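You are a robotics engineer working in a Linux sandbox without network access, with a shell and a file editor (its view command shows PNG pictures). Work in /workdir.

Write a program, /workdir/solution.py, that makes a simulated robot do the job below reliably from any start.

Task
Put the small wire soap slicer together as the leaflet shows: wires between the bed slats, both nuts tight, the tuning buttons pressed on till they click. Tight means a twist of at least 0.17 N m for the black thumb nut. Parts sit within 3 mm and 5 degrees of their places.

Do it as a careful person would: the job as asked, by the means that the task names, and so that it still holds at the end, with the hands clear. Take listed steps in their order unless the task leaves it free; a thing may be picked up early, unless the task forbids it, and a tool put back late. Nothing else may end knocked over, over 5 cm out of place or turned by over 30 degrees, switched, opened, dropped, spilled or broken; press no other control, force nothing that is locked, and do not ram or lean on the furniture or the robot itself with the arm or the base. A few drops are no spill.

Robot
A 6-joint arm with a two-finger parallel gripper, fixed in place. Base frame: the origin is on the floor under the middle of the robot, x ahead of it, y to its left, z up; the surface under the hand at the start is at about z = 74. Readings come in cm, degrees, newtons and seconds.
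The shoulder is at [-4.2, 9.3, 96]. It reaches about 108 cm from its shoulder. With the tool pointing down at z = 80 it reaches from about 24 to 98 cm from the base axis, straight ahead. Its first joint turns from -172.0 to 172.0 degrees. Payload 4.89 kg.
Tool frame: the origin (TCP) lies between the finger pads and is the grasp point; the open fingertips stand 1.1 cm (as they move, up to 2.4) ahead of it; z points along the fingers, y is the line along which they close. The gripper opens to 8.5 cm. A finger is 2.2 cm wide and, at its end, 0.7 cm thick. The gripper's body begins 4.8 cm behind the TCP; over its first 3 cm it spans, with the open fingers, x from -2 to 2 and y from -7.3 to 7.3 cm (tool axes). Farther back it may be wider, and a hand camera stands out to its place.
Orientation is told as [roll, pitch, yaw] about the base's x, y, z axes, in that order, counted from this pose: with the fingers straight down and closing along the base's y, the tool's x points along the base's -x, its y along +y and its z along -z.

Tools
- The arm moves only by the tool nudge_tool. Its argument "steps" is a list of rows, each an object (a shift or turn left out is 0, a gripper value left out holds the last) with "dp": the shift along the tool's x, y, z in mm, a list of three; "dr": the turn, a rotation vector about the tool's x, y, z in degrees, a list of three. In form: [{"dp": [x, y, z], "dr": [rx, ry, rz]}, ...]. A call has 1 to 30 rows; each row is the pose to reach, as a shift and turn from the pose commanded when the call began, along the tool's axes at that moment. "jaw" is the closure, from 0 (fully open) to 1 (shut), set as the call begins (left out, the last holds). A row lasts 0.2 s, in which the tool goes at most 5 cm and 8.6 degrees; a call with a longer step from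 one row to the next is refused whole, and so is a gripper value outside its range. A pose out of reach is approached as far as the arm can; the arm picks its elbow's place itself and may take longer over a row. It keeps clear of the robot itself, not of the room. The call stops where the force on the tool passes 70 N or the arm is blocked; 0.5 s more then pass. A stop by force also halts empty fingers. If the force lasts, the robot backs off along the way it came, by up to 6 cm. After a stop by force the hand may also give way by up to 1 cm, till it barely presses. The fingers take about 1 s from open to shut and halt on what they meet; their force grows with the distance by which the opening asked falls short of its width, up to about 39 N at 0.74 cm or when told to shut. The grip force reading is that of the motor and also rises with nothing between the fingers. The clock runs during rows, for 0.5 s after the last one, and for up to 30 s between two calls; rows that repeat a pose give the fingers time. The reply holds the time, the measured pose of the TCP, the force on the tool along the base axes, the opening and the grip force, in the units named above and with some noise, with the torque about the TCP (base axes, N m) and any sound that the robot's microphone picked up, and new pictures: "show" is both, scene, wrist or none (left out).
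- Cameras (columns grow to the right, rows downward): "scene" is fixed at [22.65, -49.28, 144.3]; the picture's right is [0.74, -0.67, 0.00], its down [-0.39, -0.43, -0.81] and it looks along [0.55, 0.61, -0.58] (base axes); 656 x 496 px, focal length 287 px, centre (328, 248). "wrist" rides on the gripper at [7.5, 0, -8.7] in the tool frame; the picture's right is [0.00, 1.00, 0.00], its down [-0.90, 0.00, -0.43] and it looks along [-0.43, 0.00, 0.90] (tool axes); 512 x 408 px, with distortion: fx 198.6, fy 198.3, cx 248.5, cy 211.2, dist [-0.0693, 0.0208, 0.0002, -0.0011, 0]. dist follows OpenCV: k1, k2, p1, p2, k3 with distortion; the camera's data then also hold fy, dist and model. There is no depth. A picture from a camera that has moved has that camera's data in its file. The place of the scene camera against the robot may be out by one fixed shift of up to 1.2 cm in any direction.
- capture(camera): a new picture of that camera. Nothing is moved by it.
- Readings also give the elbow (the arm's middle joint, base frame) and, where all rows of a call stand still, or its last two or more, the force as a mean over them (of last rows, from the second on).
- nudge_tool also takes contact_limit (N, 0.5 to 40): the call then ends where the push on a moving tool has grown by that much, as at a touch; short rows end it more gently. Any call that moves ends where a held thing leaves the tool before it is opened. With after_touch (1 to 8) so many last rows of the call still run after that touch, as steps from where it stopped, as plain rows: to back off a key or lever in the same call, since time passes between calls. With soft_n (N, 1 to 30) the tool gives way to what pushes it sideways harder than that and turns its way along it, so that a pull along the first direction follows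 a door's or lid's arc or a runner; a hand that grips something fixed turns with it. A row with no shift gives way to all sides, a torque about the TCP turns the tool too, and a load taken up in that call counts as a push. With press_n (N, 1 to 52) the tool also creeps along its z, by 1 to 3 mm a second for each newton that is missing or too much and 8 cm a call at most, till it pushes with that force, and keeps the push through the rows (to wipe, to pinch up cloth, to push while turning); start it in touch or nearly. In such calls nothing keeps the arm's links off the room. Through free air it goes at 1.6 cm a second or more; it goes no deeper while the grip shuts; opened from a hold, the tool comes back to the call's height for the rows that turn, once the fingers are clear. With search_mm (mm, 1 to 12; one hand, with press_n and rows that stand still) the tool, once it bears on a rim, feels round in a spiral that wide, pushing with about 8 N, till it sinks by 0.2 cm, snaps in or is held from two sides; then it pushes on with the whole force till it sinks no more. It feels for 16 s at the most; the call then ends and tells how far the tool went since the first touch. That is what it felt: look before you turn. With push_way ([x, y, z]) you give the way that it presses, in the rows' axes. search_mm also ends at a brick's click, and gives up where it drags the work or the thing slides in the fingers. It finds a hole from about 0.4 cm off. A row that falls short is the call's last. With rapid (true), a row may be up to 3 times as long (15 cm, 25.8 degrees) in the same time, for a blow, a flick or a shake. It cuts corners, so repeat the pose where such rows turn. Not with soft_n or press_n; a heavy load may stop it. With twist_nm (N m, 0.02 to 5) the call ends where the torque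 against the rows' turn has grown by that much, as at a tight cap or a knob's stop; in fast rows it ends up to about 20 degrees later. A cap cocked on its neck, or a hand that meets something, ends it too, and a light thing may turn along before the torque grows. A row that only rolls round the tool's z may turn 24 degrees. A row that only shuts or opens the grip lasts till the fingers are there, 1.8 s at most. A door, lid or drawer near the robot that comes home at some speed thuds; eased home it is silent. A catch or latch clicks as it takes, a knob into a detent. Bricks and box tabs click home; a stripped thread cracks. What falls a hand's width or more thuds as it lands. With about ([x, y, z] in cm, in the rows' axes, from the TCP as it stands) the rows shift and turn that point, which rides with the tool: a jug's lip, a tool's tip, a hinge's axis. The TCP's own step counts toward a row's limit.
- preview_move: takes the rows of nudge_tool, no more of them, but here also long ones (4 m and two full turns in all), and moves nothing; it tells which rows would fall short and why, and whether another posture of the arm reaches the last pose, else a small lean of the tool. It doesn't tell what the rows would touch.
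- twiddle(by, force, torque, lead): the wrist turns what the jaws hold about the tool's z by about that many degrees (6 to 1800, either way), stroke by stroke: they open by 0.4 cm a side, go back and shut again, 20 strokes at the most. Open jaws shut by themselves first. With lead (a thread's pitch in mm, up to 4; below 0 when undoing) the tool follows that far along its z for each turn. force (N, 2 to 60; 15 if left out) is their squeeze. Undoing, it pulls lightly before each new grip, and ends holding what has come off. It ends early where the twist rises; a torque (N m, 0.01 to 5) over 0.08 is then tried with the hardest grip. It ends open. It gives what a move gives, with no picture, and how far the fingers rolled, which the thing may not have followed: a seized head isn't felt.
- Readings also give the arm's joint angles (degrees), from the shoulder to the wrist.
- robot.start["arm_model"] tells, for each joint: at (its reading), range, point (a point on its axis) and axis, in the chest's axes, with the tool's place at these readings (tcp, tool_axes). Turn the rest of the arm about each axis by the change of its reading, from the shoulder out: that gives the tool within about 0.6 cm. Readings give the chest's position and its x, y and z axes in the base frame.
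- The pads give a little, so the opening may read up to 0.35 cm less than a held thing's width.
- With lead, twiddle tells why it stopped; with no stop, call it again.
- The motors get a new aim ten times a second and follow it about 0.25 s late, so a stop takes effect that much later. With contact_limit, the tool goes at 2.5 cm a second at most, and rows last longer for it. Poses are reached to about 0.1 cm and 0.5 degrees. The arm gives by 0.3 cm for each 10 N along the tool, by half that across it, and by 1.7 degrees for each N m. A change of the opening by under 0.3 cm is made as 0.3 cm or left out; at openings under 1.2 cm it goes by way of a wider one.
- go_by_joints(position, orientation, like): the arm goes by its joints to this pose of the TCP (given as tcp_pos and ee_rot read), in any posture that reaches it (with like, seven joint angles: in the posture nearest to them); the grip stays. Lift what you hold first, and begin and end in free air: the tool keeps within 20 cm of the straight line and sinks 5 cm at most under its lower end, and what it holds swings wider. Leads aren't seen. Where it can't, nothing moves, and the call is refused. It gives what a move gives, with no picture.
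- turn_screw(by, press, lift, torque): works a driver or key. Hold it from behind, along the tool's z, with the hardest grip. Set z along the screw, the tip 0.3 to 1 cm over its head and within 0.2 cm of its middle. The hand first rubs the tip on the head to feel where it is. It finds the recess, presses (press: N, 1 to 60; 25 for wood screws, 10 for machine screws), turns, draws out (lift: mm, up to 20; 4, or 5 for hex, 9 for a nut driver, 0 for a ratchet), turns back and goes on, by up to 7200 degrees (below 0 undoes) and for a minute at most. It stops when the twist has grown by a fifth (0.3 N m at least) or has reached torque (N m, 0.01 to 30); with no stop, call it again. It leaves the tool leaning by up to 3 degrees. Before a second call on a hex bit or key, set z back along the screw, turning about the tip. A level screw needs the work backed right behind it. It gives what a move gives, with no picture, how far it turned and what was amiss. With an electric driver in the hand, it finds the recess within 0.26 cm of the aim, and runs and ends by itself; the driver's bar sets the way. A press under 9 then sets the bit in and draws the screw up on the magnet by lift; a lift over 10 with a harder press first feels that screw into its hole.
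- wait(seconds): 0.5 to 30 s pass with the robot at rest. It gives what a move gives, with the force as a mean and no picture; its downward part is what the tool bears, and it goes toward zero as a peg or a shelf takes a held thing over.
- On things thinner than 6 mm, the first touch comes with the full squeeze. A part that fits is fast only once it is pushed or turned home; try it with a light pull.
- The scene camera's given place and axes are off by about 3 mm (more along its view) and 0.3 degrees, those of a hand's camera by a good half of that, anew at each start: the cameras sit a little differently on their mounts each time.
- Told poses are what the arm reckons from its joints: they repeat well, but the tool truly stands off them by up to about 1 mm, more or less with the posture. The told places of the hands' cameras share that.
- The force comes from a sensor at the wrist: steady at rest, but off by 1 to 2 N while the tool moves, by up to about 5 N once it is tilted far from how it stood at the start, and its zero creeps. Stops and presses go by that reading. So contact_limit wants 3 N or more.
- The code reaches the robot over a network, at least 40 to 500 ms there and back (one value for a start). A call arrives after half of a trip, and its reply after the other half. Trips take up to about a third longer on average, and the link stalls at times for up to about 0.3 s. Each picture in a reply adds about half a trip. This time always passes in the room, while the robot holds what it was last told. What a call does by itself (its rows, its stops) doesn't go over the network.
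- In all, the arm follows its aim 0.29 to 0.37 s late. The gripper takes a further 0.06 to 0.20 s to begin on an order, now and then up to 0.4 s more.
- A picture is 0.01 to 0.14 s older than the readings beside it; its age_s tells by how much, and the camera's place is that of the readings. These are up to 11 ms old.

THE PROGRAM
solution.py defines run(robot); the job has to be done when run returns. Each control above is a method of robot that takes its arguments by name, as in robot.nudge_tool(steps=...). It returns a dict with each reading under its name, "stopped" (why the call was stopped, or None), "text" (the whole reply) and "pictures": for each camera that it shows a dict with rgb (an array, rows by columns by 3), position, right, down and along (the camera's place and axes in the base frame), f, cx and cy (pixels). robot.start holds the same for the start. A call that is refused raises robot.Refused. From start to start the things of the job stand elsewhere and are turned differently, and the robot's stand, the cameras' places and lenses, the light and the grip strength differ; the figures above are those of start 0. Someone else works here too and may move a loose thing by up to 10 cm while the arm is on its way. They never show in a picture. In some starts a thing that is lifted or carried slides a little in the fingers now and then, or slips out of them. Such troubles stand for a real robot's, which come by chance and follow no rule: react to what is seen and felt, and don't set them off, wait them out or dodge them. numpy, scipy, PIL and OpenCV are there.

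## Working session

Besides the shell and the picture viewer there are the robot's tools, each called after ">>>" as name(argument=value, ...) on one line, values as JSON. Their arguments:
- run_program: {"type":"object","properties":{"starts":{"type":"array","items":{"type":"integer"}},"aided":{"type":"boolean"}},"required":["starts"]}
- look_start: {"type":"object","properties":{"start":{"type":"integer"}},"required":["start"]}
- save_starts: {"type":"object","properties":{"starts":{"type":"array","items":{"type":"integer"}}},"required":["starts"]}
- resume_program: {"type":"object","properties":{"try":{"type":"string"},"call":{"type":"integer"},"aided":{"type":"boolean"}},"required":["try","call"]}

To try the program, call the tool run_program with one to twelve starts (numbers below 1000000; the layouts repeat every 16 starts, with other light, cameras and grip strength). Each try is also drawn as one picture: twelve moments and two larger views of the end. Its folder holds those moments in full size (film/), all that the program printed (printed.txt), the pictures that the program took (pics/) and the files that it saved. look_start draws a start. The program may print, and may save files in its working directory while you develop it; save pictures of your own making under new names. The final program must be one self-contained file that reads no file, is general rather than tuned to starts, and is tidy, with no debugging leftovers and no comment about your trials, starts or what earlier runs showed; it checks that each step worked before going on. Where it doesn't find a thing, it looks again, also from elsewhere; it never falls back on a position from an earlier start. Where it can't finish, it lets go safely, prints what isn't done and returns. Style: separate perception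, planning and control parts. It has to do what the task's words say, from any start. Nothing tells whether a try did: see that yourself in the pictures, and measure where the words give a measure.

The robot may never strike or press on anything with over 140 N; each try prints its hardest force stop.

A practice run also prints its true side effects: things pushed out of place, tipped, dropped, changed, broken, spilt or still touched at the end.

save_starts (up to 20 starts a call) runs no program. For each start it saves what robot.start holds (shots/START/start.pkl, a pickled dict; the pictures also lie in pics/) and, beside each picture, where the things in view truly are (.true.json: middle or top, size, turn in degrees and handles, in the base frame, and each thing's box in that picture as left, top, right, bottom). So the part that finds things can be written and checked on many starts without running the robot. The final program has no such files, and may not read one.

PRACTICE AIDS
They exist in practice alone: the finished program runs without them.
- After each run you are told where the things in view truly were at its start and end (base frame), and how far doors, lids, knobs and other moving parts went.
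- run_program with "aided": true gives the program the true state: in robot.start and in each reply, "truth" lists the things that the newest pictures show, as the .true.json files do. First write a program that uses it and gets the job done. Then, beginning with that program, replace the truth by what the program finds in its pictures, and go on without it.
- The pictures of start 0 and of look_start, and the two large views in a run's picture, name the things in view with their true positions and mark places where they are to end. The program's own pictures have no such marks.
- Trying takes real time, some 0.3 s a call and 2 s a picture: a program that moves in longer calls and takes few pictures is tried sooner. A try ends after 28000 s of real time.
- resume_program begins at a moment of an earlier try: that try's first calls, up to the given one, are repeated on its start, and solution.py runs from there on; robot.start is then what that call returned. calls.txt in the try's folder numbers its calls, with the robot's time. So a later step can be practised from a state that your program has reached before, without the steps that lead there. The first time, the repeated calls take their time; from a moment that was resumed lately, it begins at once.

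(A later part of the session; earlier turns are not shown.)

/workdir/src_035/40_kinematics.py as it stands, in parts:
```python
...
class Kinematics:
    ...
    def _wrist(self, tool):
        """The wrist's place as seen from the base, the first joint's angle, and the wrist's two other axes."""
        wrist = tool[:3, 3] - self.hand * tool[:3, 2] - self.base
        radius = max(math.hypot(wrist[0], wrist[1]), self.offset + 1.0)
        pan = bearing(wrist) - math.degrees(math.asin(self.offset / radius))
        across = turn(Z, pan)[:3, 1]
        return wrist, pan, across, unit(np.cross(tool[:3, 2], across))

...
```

>>> run_program(starts=[112,113,114,115,116,117,118,119,120,121,122,123])

```text
start 112: the program ran to its end; ended at 1019 s after 398 calls; force stops 0; side effects: none; picture: runs/035_start112/film.png
truly, at the start (base frame, cm): slicer frame middle [52.0, 44.7, 76.8], turned 162.0 degrees; four wire arm middle [32.3, 69.2, 81.0], turned -38.0 degrees; bed slat middle [71.7, 34.1, 76.7], turned -45.0 degrees; bed slat middle [75.0, 30.8, 76.7], turned -45.0 degrees; bed slat middle [78.3, 27.4, 76.7], turned -45.0 degrees; bed slat middle [81.6, 24.1, 76.7], turned -45.0 degrees; bed slat middle [85.0, 20.8, 76.7], turned -45.0 degrees; bearing strap middle [82.8, 5.7, 74.4], turned -122.0 degrees; bearing strap middle [59.7, 13.3, 74.4], turned -135.0 degrees; tuning button middle [16.9, 63.1, 75.5], turned -38.0 degrees; tuning button middle [21.3, 59.7, 75.5], turned -38.0 degrees; tuning button middle [25.6, 56.3, 75.5], turned -38.0 degrees; tuning button middle [29.9, 52.9, 75.5], turned -38.0 degrees; black thumb nut middle [61.9, 23.1, 75.5], turned -45.0 degrees; black thumb nut middle [74.0, 11.1, 75.5], turned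 -45.0 degrees; slicer arm board middle [29.9, 66.2, 74.4], turned -38.0 degrees
truly, at the end (base frame, cm): slicer frame middle [51.9, 44.7, 76.8], turned 162.0 degrees; four wire arm middle [52.4, 46.4, 82.8], turned 162.0 degrees; bed slat middle [57.8, 44.2, 78.1], turned 162.0 degrees; bed slat middle [55.0, 45.1, 78.1], turned 162.0 degrees; bed slat middle [52.3, 46.0, 78.1], turned 162.0 degrees; bed slat middle [49.6, 46.9, 78.1], turned 162.0 degrees; bed slat middle [46.9, 47.8, 78.1], turned 162.0 degrees; bearing strap middle [39.8, 41.0, 78.4], turned -18.0 degrees; bearing strap middle [59.5, 34.5, 78.4], turned -18.0 degrees; tuning button middle [50.8, 55.4, 79.7], turned -101.0 degrees; tuning button middle [53.5, 54.5, 79.7], turned -87.0 degrees; tuning button middle [56.3, 53.6, 79.7], turned -87.0 degrees; tuning button middle [59.0, 52.7, 79.7], turned -86.0 degrees; black thumb nut middle [58.7, 32.0, 79.6], turned 75.0 degrees; black thumb nut middle [39.0, 38.5, 79.6], turned 35.0 degrees; soap slicer leaflet middle [75.6, 61.4, 87.3], turned -45.0 degrees
Trying again: the slat is not where it was.
The slicer is assembled.

start 113: the program ran to its end; ended at 1003 s after 419 calls; force stops 0; side effects: none; picture: runs/035_start113/film.png
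truly, at the start (base frame, cm): slicer frame middle [66.2, 53.9, 76.8], turned -49.0 degrees; four wire arm middle [45.3, 76.5, 81.0], turned -56.0 degrees; bed slat middle [81.2, 44.3, 76.7], turned -44.0 degrees; bed slat middle [84.6, 41.0, 76.7], turned -44.0 degrees; bed slat middle [88.0, 37.8, 76.7], turned -44.0 degrees; bed slat middle [91.4, 34.5, 76.7], turned -44.0 degrees; bed slat middle [94.8, 31.3, 76.7], turned -44.0 degrees; bearing strap middle [59.3, 36.6, 74.4], turned 41.0 degrees; bearing strap middle [96.7, 20.2, 74.4], turned -118.0 degrees; tuning button middle [28.8, 75.3, 75.5], turned -56.0 degrees; tuning button middle [31.9, 70.7, 75.5], turned -56.0 degrees; tuning button middle [35.0, 66.2, 75.5], turned -56.0 degrees; tuning button middle [38.1, 61.6, 75.5], turned -56.0 degrees; black thumb nut middle [71.7, 33.1, 75.5], turned -44.0 degrees; black thumb nut middle [84.3, 20.2, 75.5], turned -93.0 degrees
truly, at the end (base frame, cm): slicer frame middle [65.3, 53.1, 76.8], turned -49.0 degrees; four wire arm middle [63.9, 52.1, 82.8], turned -49.0 degrees; bed slat middle [60.5, 56.6, 78.1], turned -49.0 degrees; bed slat middle [62.3, 54.4, 78.1], turned -49.0 degrees; bed slat middle [64.2, 52.3, 78.1], turned -49.0 degrees; bed slat middle [66.1, 50.1, 78.1], turned -49.0 degrees; bed slat middle [68.0, 47.9, 78.1], turned -49.0 degrees; bearing strap middle [63.8, 65.8, 78.4], turned 131.0 degrees; bearing strap middle [77.5, 50.2, 78.4], turned 131.0 degrees; tuning button middle [60.6, 43.5, 79.7], turned -134.0 degrees; tuning button middle [58.7, 45.7, 79.7], turned -134.0 degrees; tuning button middle [56.9, 47.9, 79.7], turned -135.0 degrees; tuning button middle [55.0, 50.0, 79.7], turned -16.0 degrees; black thumb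 nut middle [65.8, 67.5, 79.6], turned 44.0 degrees; black thumb nut middle [79.6, 51.9, 79.6], turned -56.0 degrees; soap slicer leaflet middle [85.0, 76.2, 87.3], turned -44.0 degrees
The slicer is assembled.

start 114: the program ran to its end; ended at 960 s after 384 calls; force stops 0; side effects: none; picture: runs/035_start114/film.png
truly, at the start (base frame, cm): slicer frame middle [64.1, 51.3, 76.8], turned -50.0 degrees; four wire arm middle [43.0, 71.6, 81.0], turned -35.0 degrees; bed slat middle [78.7, 41.1, 76.7], turned -45.0 degrees; bed slat middle [82.1, 37.8, 76.7], turned -45.0 degrees; bed slat middle [85.4, 34.5, 76.7], turned -45.0 degrees; bed slat middle [88.7, 31.1, 76.7], turned -45.0 degrees; bed slat middle [92.0, 27.8, 76.7], turned -45.0 degrees; bearing strap middle [66.8, 25.5, 75.2], turned 70.0 degrees; bearing strap middle [56.0, 34.1, 74.4], turned -97.0 degrees; tuning button middle [28.0, 64.5, 75.5], turned -35.0 degrees; tuning button middle [32.5, 61.4, 75.5], turned -35.0 degrees; tuning button middle [37.1, 58.3, 75.5], turned -35.0 degrees; tuning button middle [41.6, 55.1, 75.5], turned -35.0 degrees; black thumb nut middle [69.0, 30.1, 75.5], turned -45.0 degrees; black thumb nut middle [80.0, 18.0, 75.5], turned -83.0 degrees; slicer arm board middle [40.8, 68.5, 74.4], turned -35.0 degrees
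truly, at the end (base frame, cm): slicer frame middle [64.1, 51.3, 76.8], turned -50.0 degrees; four wire arm middle [62.8, 50.1, 82.8], turned -50.0 degrees; bed slat middle [59.3, 54.8, 78.1], turned -50.0 degrees; bed slat middle [61.2, 52.6, 78.1], turned -50.0 degrees; bed slat middle [63.0, 50.4, 78.1], turned -50.0 degrees; bed slat middle [64.8, 48.2, 78.1], turned -50.0 degrees; bed slat middle [66.7, 46.0, 78.1], turned -50.0 degrees; bearing strap middle [76.4, 48.0, 78.4], turned 130.0 degrees; bearing strap middle [63.0, 63.9, 78.4], turned -50.0 degrees; tuning button middle [59.4, 41.6, 79.7], turned -115.0 degrees; tuning button middle [57.5, 43.8, 79.7], turned -115.0 degrees; tuning button middle [55.7, 46.0, 79.7], turned -97.0 degrees; tuning button middle [53.8, 48.2, 79.7], turned 6.0 degrees; black thumb nut middle [65.0, 65.6, 79.6], turned 46.0 degrees; black thumb nut middle [78.4, 49.6, 79.6], turned -33.0 degrees; soap slicer leaflet middle [81.8, 72.2, 87.3], turned -44.0 degrees
The slicer is assembled.

start 115: the program ran to its end; ended at 1102 s after 405 calls; force stops 0; side effects: none; picture: runs/035_start115/film.png
truly, at the start (base frame, cm): slicer frame middle [55.2, 62.8, 76.8], turned 51.0 degrees; four wire arm middle [32.5, 85.7, 81.0], turned -49.0 degrees; bed slat middle [75.2, 52.5, 76.7], turned 99.0 degrees; bed slat middle [79.6, 47.3, 76.7], turned -47.0 degrees; bed slat middle [82.9, 43.9, 76.7], turned -47.0 degrees; bed slat middle [86.1, 40.5, 76.7], turned -47.0 degrees; bed slat middle [89.3, 37.1, 76.7], turned -47.0 degrees; bearing strap middle [91.9, 22.6, 74.4], turned -27.0 degrees; bearing strap middle [67.9, 29.0, 75.2], turned -63.0 degrees; tuning button middle [15.1, 81.9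, 75.5], turned -33.0 degrees; tuning button middle [19.9, 78.3, 75.5], turned -49.0 degrees; tuning button middle [23.6, 74.2, 75.5], turned -49.0 degrees; tuning button middle [27.2, 70.1, 75.5], turned -49.0 degrees; black thumb nut middle [66.4, 40.0, 75.5], turned -47.0 degrees; black thumb nut middle [78.1, 27.7, 75.5], turned -47.0 degrees
truly, at the end (base frame, cm): slicer frame middle [55.1, 62.7, 76.8], turned 53.0 degrees; four wire arm middle [56.4, 61.7, 82.8], turned 53.0 degrees; bed slat middle [52.7, 57.3, 78.1], turned 53.0 degrees; bed slat middle [54.4, 59.6, 78.1], turned 53.0 degrees; bed slat middle [56.1, 61.9, 78.1], turned 53.0 degrees; bed slat middle [57.9, 64.2, 78.1], turned 53.0 degrees; bed slat middle [59.6, 66.4, 78.1], turned 53.0 degrees; bearing strap middle [55.5, 75.4, 78.4], turned 53.0 degrees; bearing strap middle [43.0, 58.9, 78.4], turned -127.0 degrees; tuning button middle [65.4, 60.2, 79.7], turned -69.0 degrees; tuning button middle [63.7, 57.9, 79.7], turned -88.0 degrees; tuning button middle [62.0, 55.6, 79.7], turned -64.0 degrees; tuning button middle [60.2, 53.4, 79.7], turned -69.0 degrees; black thumb nut middle [40.9, 60.4, 79.6], turned -52.0 degrees; black thumb nut middle [53.5, 77.0, 79.6], turned 89.0 degrees; soap slicer leaflet middle [73.2, 86.4, 87.3], turned -56.0 degrees
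The slicer is assembled.

start 116: the program ran to its end; ended at 1004 s after 386 calls; force stops 0; side effects: none; picture: runs/035_start116/film.png
truly, at the start (base frame, cm): slicer frame middle [41.6, 64.4, 76.8], turned -145.0 degrees; four wire arm middle [18.8, 92.0, 81.0], turned -63.0 degrees; bed slat middle [61.1, 51.7, 76.7], turned -45.0 degrees; bed slat middle [64.4, 48.4, 76.7], turned -45.0 degrees; bed slat middle [67.7, 45.1, 76.7], turned -45.0 degrees; bed slat middle [71.0, 41.8, 76.7], turned -45.0 degrees; bed slat middle [74.4, 38.4, 76.7], turned -45.0 degrees; bearing strap middle [54.8, 26.8, 75.0], turned -8.0 degrees; bearing strap middle [66.7, 18.4, 74.4], turned -142.0 degrees; tuning button middle [5.9, 82.6, 75.5], turned -46.0 degrees; tuning button middle [9.7, 78.6, 75.5], turned -46.0 degrees; tuning button middle [14.5, 73.8, 75.5], turned 123.0 degrees; tuning button middle [17.3, 70.7, 75.5], turned -46.0 degrees; black thumb nut middle [53.1, 40.2, 75.5], turned 44.0 degrees; black thumb nut middle [63.8, 30.5, 75.5], turned -117.0 degrees; slicer parts board middle [63.0, 40.4, 74.4], turned -45.0 degrees
truly, at the end (base frame, cm): slicer frame middle [41.6, 64.4, 76.8], turned -145.0 degrees; four wire arm middle [40.6, 65.9, 82.8], turned -145.0 degrees; bed slat middle [45.4, 68.8, 78.1], turned -145.0 degrees; bed slat middle [43.1, 67.2, 78.1], turned -145.0 degrees; bed slat middle [40.8, 65.6, 78.1], turned -145.0 degrees; bed slat middle [38.5, 63.9, 78.1], turned -145.0 degrees; bed slat middle [36.1, 62.2, 78.1], turned -145.0 degrees; bearing strap middle [54.3, 64.5, 78.4], turned 35.0 degrees; bearing strap middle [37.2, 52.5, 78.4], turned 36.0 degrees; tuning button middle [32.4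, 70.0, 79.7], turned -56.0 degrees; tuning button middle [34.8, 71.7, 79.7], turned -56.0 degrees; tuning button middle [37.1, 73.3, 79.7], turned 98.0 degrees; tuning button middle [39.4, 75.0, 79.7], turned -71.0 degrees; black thumb nut middle [55.8, 62.4, 79.6], turned 24.0 degrees; black thumb nut middle [38.8, 50.4, 79.6], turned -14.0 degrees; soap slicer leaflet middle [63.0, 81.4, 87.3], turned -40.0 degrees
The slicer is assembled.

start 117: the program ran to its end; ended at 2056 s after 709 calls; force stops 0; side effects: none; picture: runs/035_start117/film.png
truly, at the start (base frame, cm): slicer frame middle [55.3, 52.5, 76.8], turned -38.0 degrees; four wire arm middle [33.0, 74.7, 81.0], turned -34.0 degrees; bed slat middle [69.6, 39.8, 76.7], turned 126.0 degrees; bed slat middle [74.7, 36.4, 76.7], turned -45.0 degrees; bed slat middle [78.0, 33.1, 76.7], turned -45.0 degrees; bed slat middle [81.3, 29.7, 76.7], turned -45.0 degrees; bed slat middle [84.6, 26.4, 76.7], turned -45.0 degrees; bearing strap middle [95.0, 25.5, 74.4], turned 99.0 degrees; bearing strap middle [50.9, 30.3, 74.4], turned 122.0 degrees; tuning button middle [18.1, 67.5, 75.5], turned -34.0 degrees; tuning button middle [22.7, 64.4, 75.5], turned -34.0 degrees; tuning button middle [27.2, 61.3, 75.5], turned -34.0 degrees; tuning button middle [32.9, 56.4, 75.5], turned -126.0 degrees; black thumb nut middle [61.6, 28.8, 75.5], turned -45.0 degrees; black thumb nut middle [75.6, 16.1, 75.5], turned 0.0 degrees; slicer arm board middle [30.8, 71.6, 74.4], turned -34.0 degrees
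truly, at the end (base frame, cm): slicer frame middle [55.3, 52.5, 76.8], turned -38.0 degrees; four wire arm middle [54.2, 51.2, 82.8], turned -38.0 degrees; bed slat middle [49.9, 54.9, 78.1], turned -38.0 degrees; bed slat middle [52.2, 53.2, 78.1], turned -38.0 degrees; bed slat middle [54.4, 51.4, 78.1], turned -38.0 degrees; bed slat middle [56.7, 49.7, 78.1], turned -38.0 degrees; bed slat middle [59.0, 47.9, 78.1], turned -38.0 degrees; bearing strap middle [67.9, 51.8, 78.4], turned -39.0 degrees; bearing strap middle [51.5, 64.7, 78.4], turned 142.0 degrees; tuning button middle [50.4, 43.9, 79.7], turned -116.0 degrees; tuning button middle [48.1, 45.7, 79.7], turned -103.0 degrees; tuning button middle [52.5, 43.6, 74.9], turned 25.0 degrees; tuning button middle [45.9, 47.4, 79.7], turned -73.0 degrees; black thumb nut middle [53.2, 66.7, 79.6], turned 40.0 degrees; black thumb nut middle [69.6, 53.9, 79.6], turned 80.0 degrees; slicer parts board middle [73.3, 28.4, 74.4], turned -45.0 degrees
Trying again: the slat slipped from the fingers.
Trying again: the arm slipped from the fingers.
Trying again: the strap slipped from the fingers.
Trying again: the button is not in its seat.
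Trying again: there is no free grip on the button.
Trying again: there is no free grip on the button.
Trying again: there is no free grip on the button.
Trying again: there is no free grip on the button.
Trying again: there is no free grip on the button.
Trying again: there is no free grip on the button.
Trying again: there is no free grip on the button.
Trying again: there is no free grip on the button.
Trying again: there is no free grip on the button.
Trying again: there is no free grip on the button.
Trying again: there is no free grip on the button.
Giving up: the button could not be put in place.
Not done: 1 of 4 button seats are empty.

start 118: the program ran to its end; ended at 1040 s after 406 calls; force stops 0; side effects: none; picture: runs/035_start118/film.png
truly, at the start (base frame, cm): slicer frame middle [52.6, 50.0, 76.8], turned -35.0 degrees; four wire arm middle [35.3, 74.2, 81.0], turned -39.0 degrees; bed slat middle [72.1, 39.7, 76.7], turned -45.0 degrees; bed slat middle [75.4, 36.3, 76.7], turned -45.0 degrees; bed slat middle [78.7, 33.0, 76.7], turned -45.0 degrees; bed slat middle [82.0, 29.6, 76.7], turned -45.0 degrees; bed slat middle [83.8, 25.4, 76.7], turned -47.0 degrees; bearing strap middle [96.6, 27.2, 74.4], turned -78.0 degrees; bearing strap middle [64.8, 33.9, 75.2], turned 43.0 degrees; tuning button middle [19.8, 68.4, 75.5], turned -39.0 degrees; tuning button middle [23.8, 67.1, 75.5], turned 107.0 degrees; tuning button middle [28.3, 61.4, 75.5], turned -39.0 degrees; tuning button middle [32.6, 57.9, 75.5], turned -39.0 degrees; black thumb nut middle [59.8, 28.7, 75.5], turned -30.0 degrees; black thumb nut middle [74.2, 16.6, 75.5], turned -45.0 degrees; slicer parts board middle [73.9, 28.3, 74.4],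 turned -45.0 degrees
truly, at the end (base frame, cm): slicer frame middle [52.6, 50.0, 76.8], turned -35.0 degrees; four wire arm middle [51.6, 48.5, 82.8], turned -35.0 degrees; bed slat middle [47.2, 52.2, 78.1], turned -35.0 degrees; bed slat middle [49.5, 50.6, 78.1], turned -35.0 degrees; bed slat middle [51.8, 48.9, 78.1], turned -36.0 degrees; bed slat middle [54.2, 47.2, 78.1], turned -36.0 degrees; bed slat middle [56.5, 45.5, 78.1], turned -35.0 degrees; bearing strap middle [65.4, 49.9, 78.4], turned 145.0 degrees; bearing strap middle [48.3, 61.9, 78.4], turned 145.0 degrees; tuning button middle [50.5, 39.4, 79.7], turned -106.0 degrees; tuning button middle [48.1, 41.1, 79.7], turned 41.0 degrees; tuning button middle [45.8, 42.7, 79.7], turned -105.0 degrees; tuning button middle [43.5, 44.4, 79.7], turned -121.0 degrees; black thumb nut middle [49.8, 64.0, 79.6], turned 71.0 degrees; black thumb nut middle [66.8, 52.0, 79.6], turned 13.0 degrees; soap slicer leaflet middle [79.1, 67.8, 87.3], turned -45.0 degrees
The slicer is assembled.

start 119: the program ran to its end; ended at 1022 s after 394 calls; force stops 0; side effects: none; picture: runs/035_start119/film.png
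truly, at the start (base frame, cm): slicer frame middle [44.1, 55.0, 76.8], turned -147.0 degrees; four wire arm middle [30.4, 80.3, 81.0], turned -46.0 degrees; bed slat middle [64.6, 48.2, 76.7], turned -45.0 degrees; bed slat middle [67.9, 44.9, 76.7], turned -45.0 degrees; bed slat middle [71.2, 41.5, 76.7], turned -45.0 degrees; bed slat middle [74.6, 38.2, 76.7], turned -45.0 degrees; bed slat middle [77.9, 34.9, 76.7], turned -45.0 degrees; bearing strap middle [79.2, 25.3, 74.4], turned -108.0 degrees; bearing strap middle [50.8, 33.1, 75.2], turned 19.0 degrees; tuning button middle [14.4, 76.3, 75.5], turned -46.0 degrees; tuning button middle [18.2, 72.3, 75.5], turned -46.0 degrees; tuning button middle [22.0, 68.4, 75.5], turned -46.0 degrees; tuning button middle [25.8, 64.4, 75.5], turned -46.0 degrees; black thumb nut middle [54.9, 37.2, 75.5], turned -45.0 degrees; black thumb nut middle [66.9, 25.2, 75.5], turned -45.0 degrees; slicer parts board middle [66.5, 36.8, 74.4], turned -45.0 degrees
truly, at the end (base frame, cm): slicer frame middle [44.0, 55.0, 76.8], turned -147.0 degrees; four wire arm middle [43.0, 56.4, 82.8], turned -147.0 degrees; bed slat middle [48.1, 59.3, 78.1], turned -147.0 degrees; bed slat middle [45.7, 57.7, 78.1], turned -147.0 degrees; bed slat middle [43.3, 56.2, 78.1], turned -147.0 degrees; bed slat middle [40.9, 54.5, 78.1], turned -147.0 degrees; bed slat middle [38.5, 53.0, 78.1], turned -147.0 degrees; bearing strap middle [39.3, 43.3, 78.4], turned 33.0 degrees; bearing strap middle [56.7, 54.6, 78.4], turned 33.0 degrees; tuning button middle [35.0, 60.8, 79.7], turned -73.0 degrees; tuning button middle [37.4, 62.3, 79.7], turned -73.0 degrees; tuning button middle [39.7, 63.9, 79.7], turned -57.0 degrees; tuning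 button middle [42.1, 65.5, 79.7], turned -57.0 degrees; black thumb nut middle [58.2, 52.4, 79.6], turned -87.0 degrees; black thumb nut middle [40.8, 41.0, 79.6], turned 68.0 degrees; slicer arm board middle [27.6, 77.7, 74.4], turned -46.0 degrees
The slicer is assembled.

start 120: the program ran to its end; ended at 1097 s after 403 calls; force stops 0; side effects: none; picture: runs/035_start120/film.png
truly, at the start (base frame, cm): slicer frame middle [52.2, 59.6, 76.8], turned -53.0 degrees; four wire arm middle [37.3, 86.4, 81.0], turned -45.0 degrees; bed slat middle [75.2, 51.7, 76.7], turned -45.0 degrees; bed slat middle [78.5, 48.4, 76.7], turned -45.0 degrees; bed slat middle [81.8, 45.1, 76.7], turned -45.0 degrees; bed slat middle [85.2, 41.8, 76.7], turned -45.0 degrees; bed slat middle [88.5, 38.4, 76.7], turned -45.0 degrees; bearing strap middle [92.5, 23.6, 74.4], turned 22.0 degrees; bearing strap middle [87.7, 30.7, 74.4], turned -32.0 degrees; tuning button middle [23.8, 82.3, 75.5], turned -93.0 degrees; tuning button middle [25.2, 78.3, 75.5], turned -45.0 degrees; tuning button middle [29.1, 74.4, 75.5], turned -45.0 degrees; tuning button middle [33.0, 70.5, 75.5], turned -45.0 degrees; black thumb nut middle [65.5, 40.7, 75.5], turned -45.0 degrees; black thumb nut middle [77.5, 28.7, 75.5], turned -45.0 degrees
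truly, at the end (base frame, cm): slicer frame middle [52.2, 59.6, 76.8], turned -53.0 degrees; four wire arm middle [50.9, 58.5, 82.8], turned -53.0 degrees; bed slat middle [47.7, 63.3, 78.1], turned -54.0 degrees; bed slat middle [49.4, 61.1, 78.1], turned -53.0 degrees; bed slat middle [51.1, 58.7, 78.1], turned -53.0 degrees; bed slat middle [52.8, 56.4, 78.1], turned -53.0 degrees; bed slat middle [54.5, 54.2, 78.1], turned -53.0 degrees; bearing strap middle [64.3, 55.6, 78.4], turned -54.0 degrees; bearing strap middle [52.0, 72.3, 78.4], turned 126.0 degrees; tuning button middle [46.9, 50.2, 79.7], turned 169.0 degrees; tuning button middle [45.2, 52.5, 79.7], turned -9.0 degrees; tuning button middle [43.5, 54.8, 79.7], turned -9.0 degrees; tuning button middle [41.8, 57.1, 79.7], turned -23.0 degrees; black thumb nut middle [54.0, 73.8, 79.6], turned 23.0 degrees; black thumb nut middle [66.4, 57.1, 79.6], turned -14.0 degrees; slicer arm board middle [34.6, 83.7, 74.4], turned -45.0 degrees
Trying again: the strap slipped from the fingers.
The slicer is assembled.

start 121: the program ran to its end; ended at 1054 s after 406 calls; force stops 0; side effects: none; picture: runs/035_start121/film.png
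truly, at the start (base frame, cm): slicer frame middle [39.8, 51.1, 76.8], turned -162.0 degrees; four wire arm middle [18.6, 79.5, 81.0], turned -39.0 degrees; bed slat middle [61.1, 44.7, 76.7], turned -45.0 degrees; bed slat middle [64.4, 41.3, 76.7], turned -45.0 degrees; bed slat middle [67.7, 38.0, 76.7], turned -45.0 degrees; bed slat middle [71.0, 34.7, 76.7], turned -45.0 degrees; bed slat middle [74.4, 31.4, 76.7], turned -45.0 degrees; bearing strap middle [80.8, 24.2, 74.4], turned 83.0 degrees; bearing strap middle [53.7, 21.6, 75.1], turned 117.0 degrees; tuning button middle [3.5, 71.3, 75.5], turned 11.0 degrees; tuning button middle [7.5, 70.2, 75.5], turned -39.0 degrees; tuning button middle [11.8, 66.7, 75.5], turned -39.0 degrees; tuning button middle [16.1, 63.2, 75.5], turned -39.0 degrees; black thumb nut middle [51.3, 33.7, 75.5], turned -45.0 degrees; black thumb nut middle [63.4, 21.6, 75.5], turned -45.0 degrees
truly, at the end (base frame, cm): slicer frame middle [39.8, 51.0, 76.8], turned -162.0 degrees; four wire arm middle [39.2, 52.6, 82.8], turned -162.0 degrees; bed slat middle [44.9, 54.1, 78.1], turned -162.0 degrees; bed slat middle [42.1, 53.2, 78.1], turned -162.0 degrees; bed slat middle [39.4, 52.3, 78.1], turned -162.0 degrees; bed slat middle [36.7, 51.5, 78.1], turned -162.0 degrees; bed slat middle [33.9, 50.6, 78.1], turned -162.0 degrees; bearing strap middle [32.2, 40.9, 78.4], turned -162.0 degrees; bearing strap middle [51.9, 47.4, 78.4], turned -162.0 degrees; tuning button middle [32.7, 59.0, 79.7], turned -16.0 degrees; tuning button middle [35.4, 59.9, 79.7], turned -66.0 degrees; tuning button middle [38.1, 60.8, 79.7], turned -61.0 degrees; tuning button middle [40.8, 61.6, 79.7], turned -80.0 degrees; black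 thumb nut middle [52.8, 44.9, 79.6], turned -85.0 degrees; black thumb nut middle [33.0, 38.4, 79.6], turned 25.0 degrees; slicer parts board middle [63.0, 33.3, 74.4], turned -45.0 degrees
Trying again: the slat slipped from the fingers.
The slicer is assembled.

start 122: the program ran to its end; ended at 1005 s after 410 calls; force stops 0; side effects: none; picture: runs/035_start122/film.png
truly, at the start (base frame, cm): slicer frame middle [47.8, 60.2, 76.8], turned 173.0 degrees; four wire arm middle [29.1, 85.9, 81.0], turned -46.0 degrees; bed slat middle [68.1, 51.7, 76.7], turned -45.0 degrees; bed slat middle [71.5, 48.4, 76.7], turned -45.0 degrees; bed slat middle [74.8, 45.1, 76.7], turned -45.0 degrees; bed slat middle [78.1, 41.8, 76.7], turned -45.0 degrees; bed slat middle [81.4, 38.4, 76.7], turned -45.0 degrees; bearing strap middle [55.5, 32.0, 74.9], turned 174.0 degrees; bearing strap middle [66.5, 34.7, 75.2], turned -42.0 degrees; tuning button middle [14.0, 82.9, 75.5], turned 98.0 degrees; tuning button middle [16.9, 78.0, 75.5], turned -46.0 degrees; tuning button middle [20.7, 74.0, 75.5], turned -46.0 degrees; tuning button middle [25.3, 71.7, 75.5], turned 95.0 degrees; black thumb nut middle [58.4, 40.7, 75.5], turned -45.0 degrees; black thumb nut middle [70.4, 28.7, 75.5], turned -45.0 degrees; slicer parts board middle [70.1, 40.4, 74.4], turned -45.0 degrees
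truly, at the end (base frame, cm): slicer frame middle [47.9, 60.3, 76.8], turned 173.0 degrees; four wire arm middle [48.1, 62.0, 82.8], turned 173.0 degrees; bed slat middle [53.7, 60.9, 78.1], turned 173.0 degrees; bed slat middle [50.8, 61.2, 78.1], turned 174.0 degrees; bed slat middle [48.0, 61.6, 78.1], turned 173.0 degrees; bed slat middle [45.2, 61.9, 78.1], turned 173.0 degrees; bed slat middle [42.4, 62.3, 78.1], turned 173.0 degrees; bearing strap middle [36.7, 54.3, 78.4], turned -7.0 degrees; bearing strap middle [57.4, 51.8, 78.4], turned -7.0 degrees; tuning button middle [44.8, 70.5, 79.7], turned 45.0 degrees; tuning button middle [47.6, 70.2, 79.7], turned -98.0 degrees; tuning button middle [50.5, 69.9, 79.7], turned -98.0 degrees; tuning button middle [53.3, 69.5, 79.7], turned 44.0 degrees; black thumb nut middle [57.0, 49.2, 79.6], turned 72.0 degrees; black thumb nut middle [36.4, 51.7, 79.6], turned 27.0 degrees; soap slicer leaflet middle [68.6, 81.0, 87.3], turned -44.0 degrees
Trying again: the nut was not between the fingers.
The slicer is assembled.

start 123: the program ran to its end; ended at 912 s after 376 calls; force stops 0; side effects: none; picture: runs/035_start123/film.png
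truly, at the start (base frame, cm): slicer frame middle [55.8, 44.1, 76.8], turned -46.0 degrees; four wire arm middle [37.7, 67.7, 81.0], turned -37.0 degrees; bed slat middle [75.2, 37.6, 76.7], turned -45.0 degrees; bed slat middle [78.5, 34.3, 76.7], turned -45.0 degrees; bed slat middle [81.8, 30.9, 76.7], turned -45.0 degrees; bed slat middle [85.2, 27.6, 76.7], turned -45.0 degrees; bed slat middle [88.5, 24.3, 76.7], turned -45.0 degrees; bearing strap middle [89.4, 13.3, 74.4], turned 44.0 degrees; bearing strap middle [60.0, 20.9, 75.0], turned 104.0 degrees; tuning button middle [22.6, 61.2, 75.5], turned -37.0 degrees; tuning button middle [25.7, 59.4, 75.5], turned -161.0 degrees; tuning button middle [31.4, 54.6, 75.5], turned -37.0 degrees; tuning button middle [35.8, 51.3, 75.5], turned -37.0 degrees; black thumb nut middle [64.6, 25.7, 75.5], turned 148.0 degrees; black thumb nut middle [77.5, 14.6, 75.5], turned -45.0 degrees; slicer arm board middle [35.5, 64.7, 74.4], turned -37.0 degrees
truly, at the end (base frame, cm): slicer frame middle [55.6, 44.0, 76.8], turned -46.0 degrees; four wire arm middle [54.4, 42.8, 82.8], turned -46.0 degrees; bed slat middle [50.7, 47.2, 78.1], turned -46.0 degrees; bed slat middle [52.7, 45.2, 78.1], turned -46.0 degrees; bed slat middle [54.6, 43.1, 78.1], turned -46.0 degrees; bed slat middle [56.6, 41.0, 78.1], turned -46.0 degrees; bed slat middle [58.6, 39.0, 78.1], turned -46.0 degrees; bearing strap middle [68.1, 41.5, 78.4], turned -46.0 degrees; bearing strap middle [53.7, 56.6, 78.4], turned 134.0 degrees; tuning button middle [51.5, 34.1, 79.7], turned -113.0 degrees; tuning button middle [49.6, 36.1, 79.7], turned 168.0 degrees; tuning button middle [47.6, 38.2, 79.7], turned -93.0 degrees; tuning button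 middle [45.6, 40.3, 79.7], turned 8.0 degrees; black thumb nut middle [55.6, 58.4, 79.6], turned -119.0 degrees; black thumb nut middle [70.0, 43.4, 79.6], turned 1.0 degrees; soap slicer leaflet middle [75.2, 70.8, 87.3], turned -46.0 degrees
The slicer is assembled.
```

```bash
cd /workdir; cmp solution.py dev/final_035.py && echo same; ls runs/035_start117 runs/035_start117/film; ls runs/035_start117/pics | wc -l; sed -n '1,3p' runs/035_start117/calls.txt | cut -c1-250; cat dev/pics.py
```

```text
same
runs/035_start117:
calls.txt
film
film.png
pics
printed.txt
solution.py

runs/035_start117/film:
00_0s.png
01_77s.png
02_122s.png
03_202s.png
04_332s.png
05_468s.png
06_721s.png
07_942s.png
08_1162s.png
09_1433s.png
10_1679s.png
11_2056s.png
376
1 4.0 s nudge_tool
2 5.0 s nudge_tool
3 7.7 s nudge_tool
import cv2,numpy as np,glob,sys
f=sorted(glob.glob('/workdir/runs/%s/pics/*wrist.png'%sys.argv[1])); idx=range(int(sys.argv[2]),min(len(f),int(sys.argv[3])))
ims=[]
for i in idx:
    im=cv2.imread(f[i])[:340]; im=cv2.resize(im,None,fx=.9,fy=.9,interpolation=cv2.INTER_AREA); cv2.putText(im,'%d:%s'%(i,f[i][-13:-10]),(5,20),0,.7,(0,0,255),2); ims.append(im)
while len(ims)%4: ims.append(0*ims[0])
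cv2.imwrite('/tmp/v.png',np.vstack([np.hstack(ims[k:k+4]) for k in range(0,len(ims),4)])); print(len(f))
```

View /workdir/runs/035_start117/film.png

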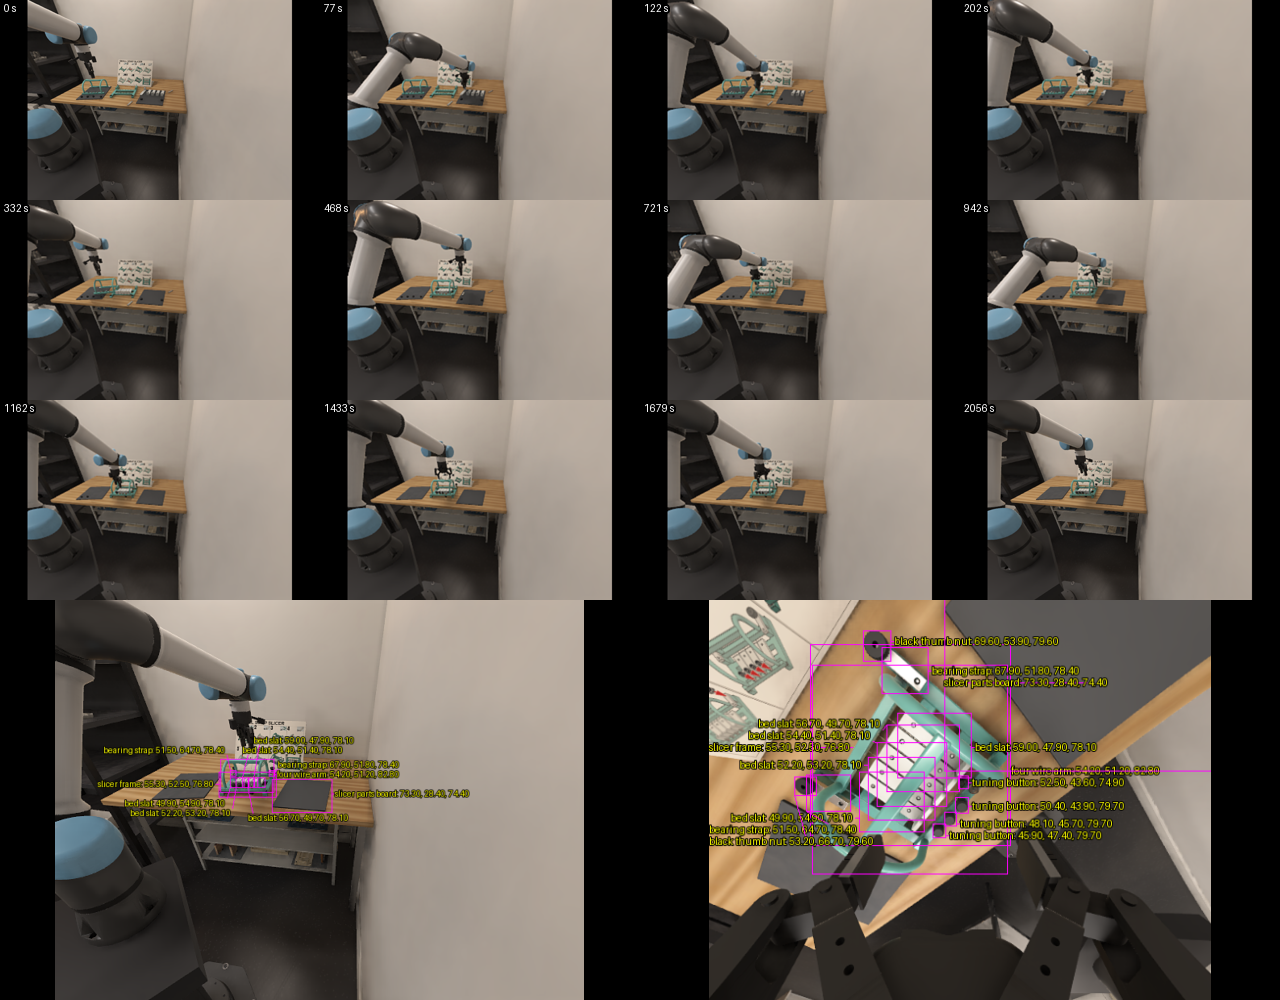

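```bash
cd /workdir; ls runs/035_start117/pics | grep wrist.png | tr '\n' ' ' | cut -c1-3000; echo; awk '$2>1040 && $2<1220' runs/035_start117/calls.txt | tr '\n' ';' | cut -c1-3500
```

```text
000_wrist.png 002_wrist.png 005_wrist.png 007_wrist.png 010_wrist.png 013_wrist.png 016_wrist.png 019_wrist.png 022_wrist.png 026_wrist.png 036_wrist.png 042_wrist.png 046_wrist.png 054_wrist.png 060_wrist.png 062_wrist.png 070_wrist.png 076_wrist.png 078_wrist.png 086_wrist.png 091_wrist.png 094_wrist.png 103_wrist.png 105_wrist.png 108_wrist.png 112_wrist.png 114_wrist.png 116_wrist.png 120_wrist.png 127_wrist.png 132_wrist.png 134_wrist.png 143_wrist.png 146_wrist.png 148_wrist.png 152_wrist.png 154_wrist.png 156_wrist.png 160_wrist.png 162_wrist.png 168_wrist.png 174_wrist.png 176_wrist.png 185_wrist.png 187_wrist.png 190_wrist.png 193_wrist.png 195_wrist.png 198_wrist.png 211_wrist.png 213_wrist.png 215_wrist.png 219_wrist.png 221_wrist.png 223_wrist.png 225_wrist.png 232_wrist.png 237_wrist.png 239_wrist.png 246_wrist.png 251_wrist.png 254_wrist.png 260_wrist.png 329_wrist.png 331_wrist.png 337_wrist.png 403_wrist.png 406_wrist.png 412_wrist.png 429_wrist.png 431_wrist.png 438_wrist.png 462_wrist.png 464_wrist.png 466_wrist.png 468_wrist.png 472_wrist.png 474_wrist.png 476_wrist.png 479_wrist.png 481_wrist.png 483_wrist.png 486_wrist.png 488_wrist.png 491_wrist.png 494_wrist.png 496_wrist.png 498_wrist.png 500_wrist.png 506_wrist.png 523_wrist.png 525_wrist.png 531_wrist.png 548_wrist.png 551_wrist.png 553_wrist.png 555_wrist.png 557_wrist.png 559_wrist.png 561_wrist.png 564_wrist.png 566_wrist.png 568_wrist.png 572_wrist.png 574_wrist.png 576_wrist.png 579_wrist.png 581_wrist.png 583_wrist.png 585_wrist.png 587_wrist.png 589_wrist.png 592_wrist.png 595_wrist.png 597_wrist.png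 600_wrist.png 602_wrist.png 604_wrist.png 606_wrist.png 608_wrist.png 610_wrist.png 614_wrist.png 616_wrist.png 618_wrist.png 621_wrist.png 624_wrist.png 626_wrist.png 629_wrist.png 631_wrist.png 633_wrist.png 636_wrist.png 638_wrist.png 642_wrist.png 645_wrist.png 647_wrist.png 649_wrist.png 651_wrist.png 653_wrist.png 655_wrist.png 659_wrist.png 661_wrist.png 665_wrist.png 668_wrist.png 670_wrist.png 672_wrist.png 674_wrist.png 676_wrist.png 678_wrist.png 681_wrist.png 683_wrist.png 685_wrist.png 689_wrist.png 691_wrist.png 693_wrist.png 695_wrist.png 697_wrist.png 699_wrist.png 702_wrist.png 704_wrist.png 706_wrist.png 709_wrist.png 711_wrist.png 713_wrist.png 717_wrist.png 719_wrist.png 721_wrist.png 724_wrist.png 726_wrist.png 728_wrist.png 731_wrist.png 733_wrist.png 735_wrist.png 738_wrist.png 740_wrist.png 742_wrist.png 746_wrist.png 748_wrist.png 750_wrist.png 753_wrist.png 755_wrist.png 757_wrist.png 760_wrist.png 762_wrist.png 764_wrist.png 767_wrist.png 769_wrist.png 771_wrist.png 

384 1041.7 s nudge_tool;385 1043.1 s nudge_tool;386 1048.2 s nudge_tool;387 1049.2 s nudge_tool;388 1050.7 s go_by_joints;389 1053.1 s nudge_tool;390 1054.1 s go_by_joints;391 1055.9 s nudge_tool;392 1057.3 s nudge_tool;393 1059.3 s nudge_tool;394 1060.3 s go_by_joints;395 1062.5 s nudge_tool;396 1063.5 s nudge_tool;397 1064.5 s nudge_tool;398 1065.5 s nudge_tool;399 1066.4 s nudge_tool;400 1067.4 s nudge_tool;401 1068.4 s nudge_tool;402 1069.4 s nudge_tool;403 1070.4 s nudge_tool;404 1071.4 s nudge_tool;405 1072.4 s nudge_tool;406 1073.3 s nudge_tool;407 1074.3 s nudge_tool;408 1075.3 s nudge_tool;409 1076.3 s nudge_tool;410 1077.7 s nudge_tool;411 1078.7 s nudge_tool;412 1084.2 s nudge_tool;413 1085.2 s nudge_tool;414 1089.8 s nudge_tool;415 1090.8 s nudge_tool;416 1095.4 s nudge_tool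;417 1096.4 s nudge_tool;418 1103.9 s nudge_tool;419 1105.3 s nudge_tool;420 1106.3 s nudge_tool;421 1110.6 s nudge_tool;422 1111.6 s nudge_tool;423 1116.0 s nudge_tool;424 1117.0 s nudge_tool;425 1125.0 s nudge_tool;426 1127.6 s nudge_tool;427 1128.6 s nudge_tool;428 1132.9 s nudge_tool;429 1133.9 s nudge_tool;430 1138.3 s nudge_tool;431 1139.3 s nudge_tool;432 1147.2 s nudge_tool;433 1150.5 s nudge_tool;434 1151.5 s nudge_tool;435 1156.5 s nudge_tool;436 1157.5 s nudge_tool;437 1162.3 s nudge_tool;438 1163.3 s nudge_tool;439 1170.2 s nudge_tool;440 1173.2 s nudge_tool;441 1174.2 s nudge_tool;442 1178.1 s nudge_tool;443 1179.1 s nudge_tool;444 1184.1 s nudge_tool;445 1185.1 s nudge_tool;446 1200.2 s nudge_tool;447 1201.2 s nudge_tool;448 1202.7 s nudge_tool;449 1204.5 s nudge_tool;450 1206.3 s nudge_tool;451 1207.7 s nudge_tool;452 1212.6 s nudge_tool;453 1213.5 s nudge_tool;454 1215.0 s go_by_joints;455 1217.7 s nudge_tool;456 1218.7 s go_by_joints;
```

```bash
cd /workdir; cat src/65_mover.py src/60_hand.py
```

```text
# ======================================================================================
# Control: moving about, taking and setting down
# ======================================================================================

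MOST_CAUTION = 4.0


class Mover:
    """Takes the hand, and what it holds, through the scene."""

    def __init__(self, hand, scene, planner):
        self.hand, self.scene, self.planner = hand, scene, planner
        self.held = self.grip = self.in_hand = None
        self.origins = {}      # for each kind, the hand's pose where it last took a standing part

    def travel(self, goal, opening=None):
        """Go to a pose by a free way; empty fingers take this opening."""
        hand, opening = self.hand, None if self.held else opening
        points = [hand_points(round(width, 1)) for width in (hand.opening, opening) if width is not None]
        if self.held:
            points.append(apply(self.in_hand, body(self.held.kind)[1]))
        stopped = hand.move(*self.planner.route(hand.aim, goal, np.vstack(points), self.held), opening=opening)
        self.check_hold()
        if stopped:
            self.planner.caution += 1.5
            self.withdraw(3.0)
            raise (Impasse if self.planner.caution > MOST_CAUTION else Mishap)(f"the arm was stopped ({stopped})")

    def withdraw(self, distance):
        self.hand.move(self.planner.drawn_in(backed(self.hand.aim, distance)), speed=2.0)

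    def lose(self, thing, why):
        self.scene.forget(thing)
        raise Mishap(f"the {thing.kind} {why}")

    def check_hold(self):
        if self.held:
            self.held.pose = self.hand.pose @ self.in_hand
            if self.hand.opening < self.grip.width - 0.35:
                thing, self.held = self.held, None
                self.lose(thing, "slipped from the fingers")

    def close_on(self, grip):
        """Go in along the fingers and shut them. Returns whether they hold; if not, they back out."""
        hand, start = self.hand, self.hand.aim
        hand.move(backed(grip.pose, 2.0), speed=2.0)
        stopped = hand.follow([backed(grip.pose, distance) for distance in np.linspace(1.6, 0, 5)], contact_limit=6)
        if gap(hand.pose, grip.pose)[0] < 0.45:
            if stopped:
                hand.jump(backed(hand.pose, 0.1))
            hand.rest(3, opening=0.0)
            if -0.3 < hand.opening - grip.width < 0.65:
                return True
            hand.rest(3, opening=max(grip.opening, hand.opening + 0.6))
        hand.move(start, speed=2.0)
        return False

    def take(self, thing, grip):
        """Grip a part from just behind the grip, and lift it."""
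        if not self.close_on(grip):
            self.lose(thing, "was not between the fingers")
        if not thing.askew:
            self.origins[thing.kind] = grip.pose
        self.held, self.grip, self.in_hand = thing, grip, inverse(self.hand.pose) @ thing.pose
        self.hand.move(self.planner.drawn_in(backed(self.hand.aim, 2.5)), speed=1.5)
        self.check_hold()

    def release(self):
        self.hand.rest(3, opening=self.grip.opening)
        self.held = None
        self.withdraw(3.5)

    def set_down(self):
        """Stand the held part on a free spot, or where it came from; how it then lies has to be seen anew."""
        self.check_hold()
        thing = self.held
        end = self.planner.resting_place(thing, self.in_hand, self.grip.opening)
        if end is None:
            end = self.origins.get(thing.kind, self.grip.pose)
        self.travel(self.planner.leaned(raised(end, 2.5), 0))
        self.hand.touch_down(shift(*(end - self.hand.aim)[:3, 3]) @ self.hand.aim, 2.3, 4)
        self.check_hold()
        self.release()
        self.scene.forget(thing)

    def let_go(self):
        """Lower the held part onto whatever is below it, and release it."""
        drop = self.held.points[:, 2].min() - self.scene.level
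        self.hand.touch_down(raised(self.hand.aim, -drop), drop, 4)
        self.release()


# ======================================================================================
# Control: looking for things
# ======================================================================================

SURVEY_BEARINGS, LAST_BEARING = (84, 65, 46, 27), 8      # the last one only once the table's end is known
SURVEY_RADII, SURVEY_HEIGHT = (68.0, 58.0, 76.0), 30.0
SEARCH_HEIGHT = 23.0


class Scout:
    """Takes the wrist camera to where it shows what the scene still lacks."""

    def __init__(self, mover):
        self.mover, self.hand, self.scene, self.planner = mover, mover.hand, mover.scene, mover.planner

    def look_from(self, poses):
        views = []
        for pose in poses:
            self.mover.travel(pose, FULL_OPENING)
            views.append(self.hand.look())
        return views

    def look_around(self, point, height, swings=(-100, 0, 100)):
        return self.look_from(self.planner.lookout(point, height, swing) for swing in swings)

    def sweep(self, bearings, radius=SURVEY_RADII[0]):
        """Pictures along an arc over the table."""
        foot, offset = self.hand.kinematics.base * (1, 1, 0), (radius, 0, self.scene.level + SURVEY_HEIGHT)
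        return self.look_from(self.planner.drawn_in(hand_pose(foot + apply(turn(Z, angle), offset), angle))
                              for angle in bearings)

    def survey(self):
        """Find the frame, calibrate the wrist camera on it, and find everything else."""
        scene = self.scene
        for radius in SURVEY_RADII:
            scene.things = []
            views = self.sweep(SURVEY_BEARINGS, radius)
            centre = views[2].tool[:3, 3]
            scene.identify(views, ["frame"], centre, 60)
            if not scene.all("frame"):
                continue
            scene.trace_table(views)
            views += self.sweep([LAST_BEARING], radius)
            scene.identify(views, ["leaflet", "arm"], centre, 60)
            close = self.look_around(scene.frame.position, 15, (-110, 0, 110))
            others = scene.solids([scene.frame])
            fit = fit_part(close + views, SHAPES["frame"], scene.frame.pose, (2, 2, 1, 0.05, 0.05, 5), others,
                           reaches=(6, 4, 2.5, 1.5, 1.5), calibrate=True)
            if all(fit_part([view], SHAPES["frame"], fit.pose, (0.05,) * 6, others, search=0).support > 0.55
                   for view in (views[2], *close)):
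                break
        else:
            raise Mishap("the frame was not found")
        self.hand.mount, scene.level = close[0].mount, fit.pose[2, 3]
        scene.things = [Thing("frame", fit.pose)]
        scene.trace_table(views)
        for kinds in (["leaflet", "board"], ["arm", "slat"], ["strap", "nut", "button"]):
            scene.identify(views, kinds, centre, 60)
        for kind in ("arm", "slat", "strap", "nut", "button"):
            while kind in scene.missing() and self.search(kind):
                pass

    def examine(self, thing):
        """Close pictures of a part from three sides."""
        return self.look_from(self.planner.viewpoints(thing))

    def pick_out(self, views, kind, centre, radius):
        """Look closely at what may be a missing part in these pictures. Returns the part, or None."""
        scene = self.scene
        for thing in scene.candidates(views, kind, centre, radius):
            scene.things.append(thing)
            try:
                close = self.examine(thing)
            finally:
                scene.things.remove(thing)
            if scene.resolve(thing, close):
                scene.things.append(thing)
                return thing
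        return None

    def search(self, kind):
        """Find a missing part, however it lies: round where it was last seen, then all over the table."""
        scene = self.scene
        places = [scene.last_seen[kind]] if kind in scene.last_seen else []
        for place in places + [scene.frame.position] + [board.position for board in scene.all("board")]:
            views = self.look_around(place, SEARCH_HEIGHT)
            if math.dist(place[:2], scene.frame.position[:2]) < 25 and not scene.measure_frame(views):
                scene.find_moved_frame(views)
            thing = self.pick_out(views, kind, place, 30)
            if thing:
                return thing
        for radius in SURVEY_RADII[1:]:
            thing = self.pick_out(self.sweep([*SURVEY_BEARINGS, LAST_BEARING], radius), kind, scene.frame.position, 60)
            if thing:
                return thing
        return None

    def find_frame_again(self):
        if not self.scene.find_moved_frame(self.look_around(self.scene.frame.position, SEARCH_HEIGHT, (-60, 0, 60))):
            raise Mishap("the frame was lost from sight")


# ======================================================================================
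# Control: the hand
# ======================================================================================

SINKING_SPEED = 2.4      # cm a row; slow enough to stop gently on something unforeseen


class Hand:
    """Moves the tool to poses in the base frame and keeps the latest readings."""

    def __init__(self, robot):
        self.robot, self.reading = robot, robot.start
        self.kinematics = Kinematics(robot.start)
        self.aim, self.aim_known = self.pose, True
        self.mount = np.eye(4)
        self.clicks = 0

    @property
    def pose(self):
        pose = shift(*self.reading["tcp_pos"])
        pose[:3, :3] = Rotation.from_euler("xyz", self.reading["ee_rot"], degrees=True).as_matrix()
        return pose @ POINTING_DOWN

    @property
    def opening(self):
        return float(np.clip(self.reading["width"], 0.0, FULL_OPENING))

    @property
    def force(self):
        return np.array(self.reading.get("mean force", self.reading["ft_force"]), float)

    def call(self, control, **arguments):
        try:
            self.reading = control(**arguments)
        except self.robot.Refused as refusal:
            raise Mishap(f"the robot refused a move ({refusal})") from refusal
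        heard = [line for line in self.reading["text"].splitlines() if line.startswith("heard")]
        self.clicks += any("snap" in line or "click" in line for line in heard)

    def follow(self, poses, opening=None, **options):
        """Go through the poses, one row each. Returns why the robot stopped early, or None."""
        if opening is not None:
            options["jaw"] = float(np.clip(1 - opening / FULL_OPENING, 0.0, 1.0))
        if not self.aim_known:
            self.jump(self.aim)
        while poses:
            back = inverse(self.aim)
            count = next((k for k, pose in enumerate(poses[:30]) if gap(self.aim, pose)[1] > 150), 30)
            steps = [back @ pose for pose in poses[:count]]
            rows = [{"dp": (10 * step[:3, 3]).tolist(), "dr": rotation_vector(step).tolist()} for step in steps]
            self.call(self.robot.nudge_tool, steps=rows, **options)
            self.aim, poses = poses[len(steps) - 1], poses[count:]
            distance, angle = gap(self.aim, self.pose)
            stopped = self.reading["stopped"] or ("fell short" if distance > 3.5 or angle > 6.0 else None)
            if stopped or "press_n" in options:
                self.aim, self.aim_known = self.pose, False
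                return stopped
        return None

    def move(self, *goals, speed=4.4, **options):
        """Go straight from goal to goal."""
        poses = [self.aim]
        for goal in goals:
            sinking = poses[-1][2, 3] - goal[2, 3] > 0.5
            poses += self.kinematics.path(poses[-1], goal, min(speed, SINKING_SPEED) if sinking else speed)
        return self.follow(poses[1:], **options)

    def jump(self, goal):
        """Go by the joints to a pose nearby, after which the commanded pose is known exactly."""
        angles = Rotation.from_matrix((goal @ POINTING_DOWN)[:3, :3]).as_euler("xyz", degrees=True)
        self.call(self.robot.go_by_joints, position=goal[:3, 3].tolist(), orientation=angles.tolist(),
                  like=list(self.reading["joint angles"]))
        self.aim, self.aim_known = self.pose if self.reading["stopped"] else goal, True

    def touch_down(self, end, height, limit):
        """Sink from this height to a little below a pose, stopping at a touch of so many newtons."""
        return self.follow([raised(end, step) for step in np.arange(height, -0.3, -0.2)], contact_limit=limit)

    def rest(self, rows=2, **options):
        return self.follow([self.aim] * rows, **options)

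    def look(self):
        self.rest(1, show="wrist")
        return View(self.reading["pictures"]["wrist"], self.pose, self.opening, self.mount)
```

```bash
cd /workdir; python - <<'E'
import cv2,numpy as np
names=['406','412','429','431','438','462','464','466']
ims=[]
for n in names:
    im=cv2.imread(f'runs/035_start117/pics/{n}_wrist.png'); cv2.putText(im,n,(5,20),0,.7,(0,0,255),2); ims.append(im)
cv2.imwrite('/tmp/v.png',np.vstack([np.hstack(ims[k:k+4]) for k in (0,4)]))
E
cat runs/035_start117/pics/438_wrist.json | head -c 600
```

```text
{"position": [40.57, 46.67, 92.59], "right": [0.1409, 0.99, 0.0051], "down": [0.8952, -0.1296, 0.4263], "along": [0.4227, -0.0555, -0.9046], "f": 198.6, "cx": 248.5, "cy": 211.2, "fy": 198.3, "dist": [-0.0693, 0.0208, 0.0002, -0.0011, 0], "model": "radial", "age_s": 0.029}
```

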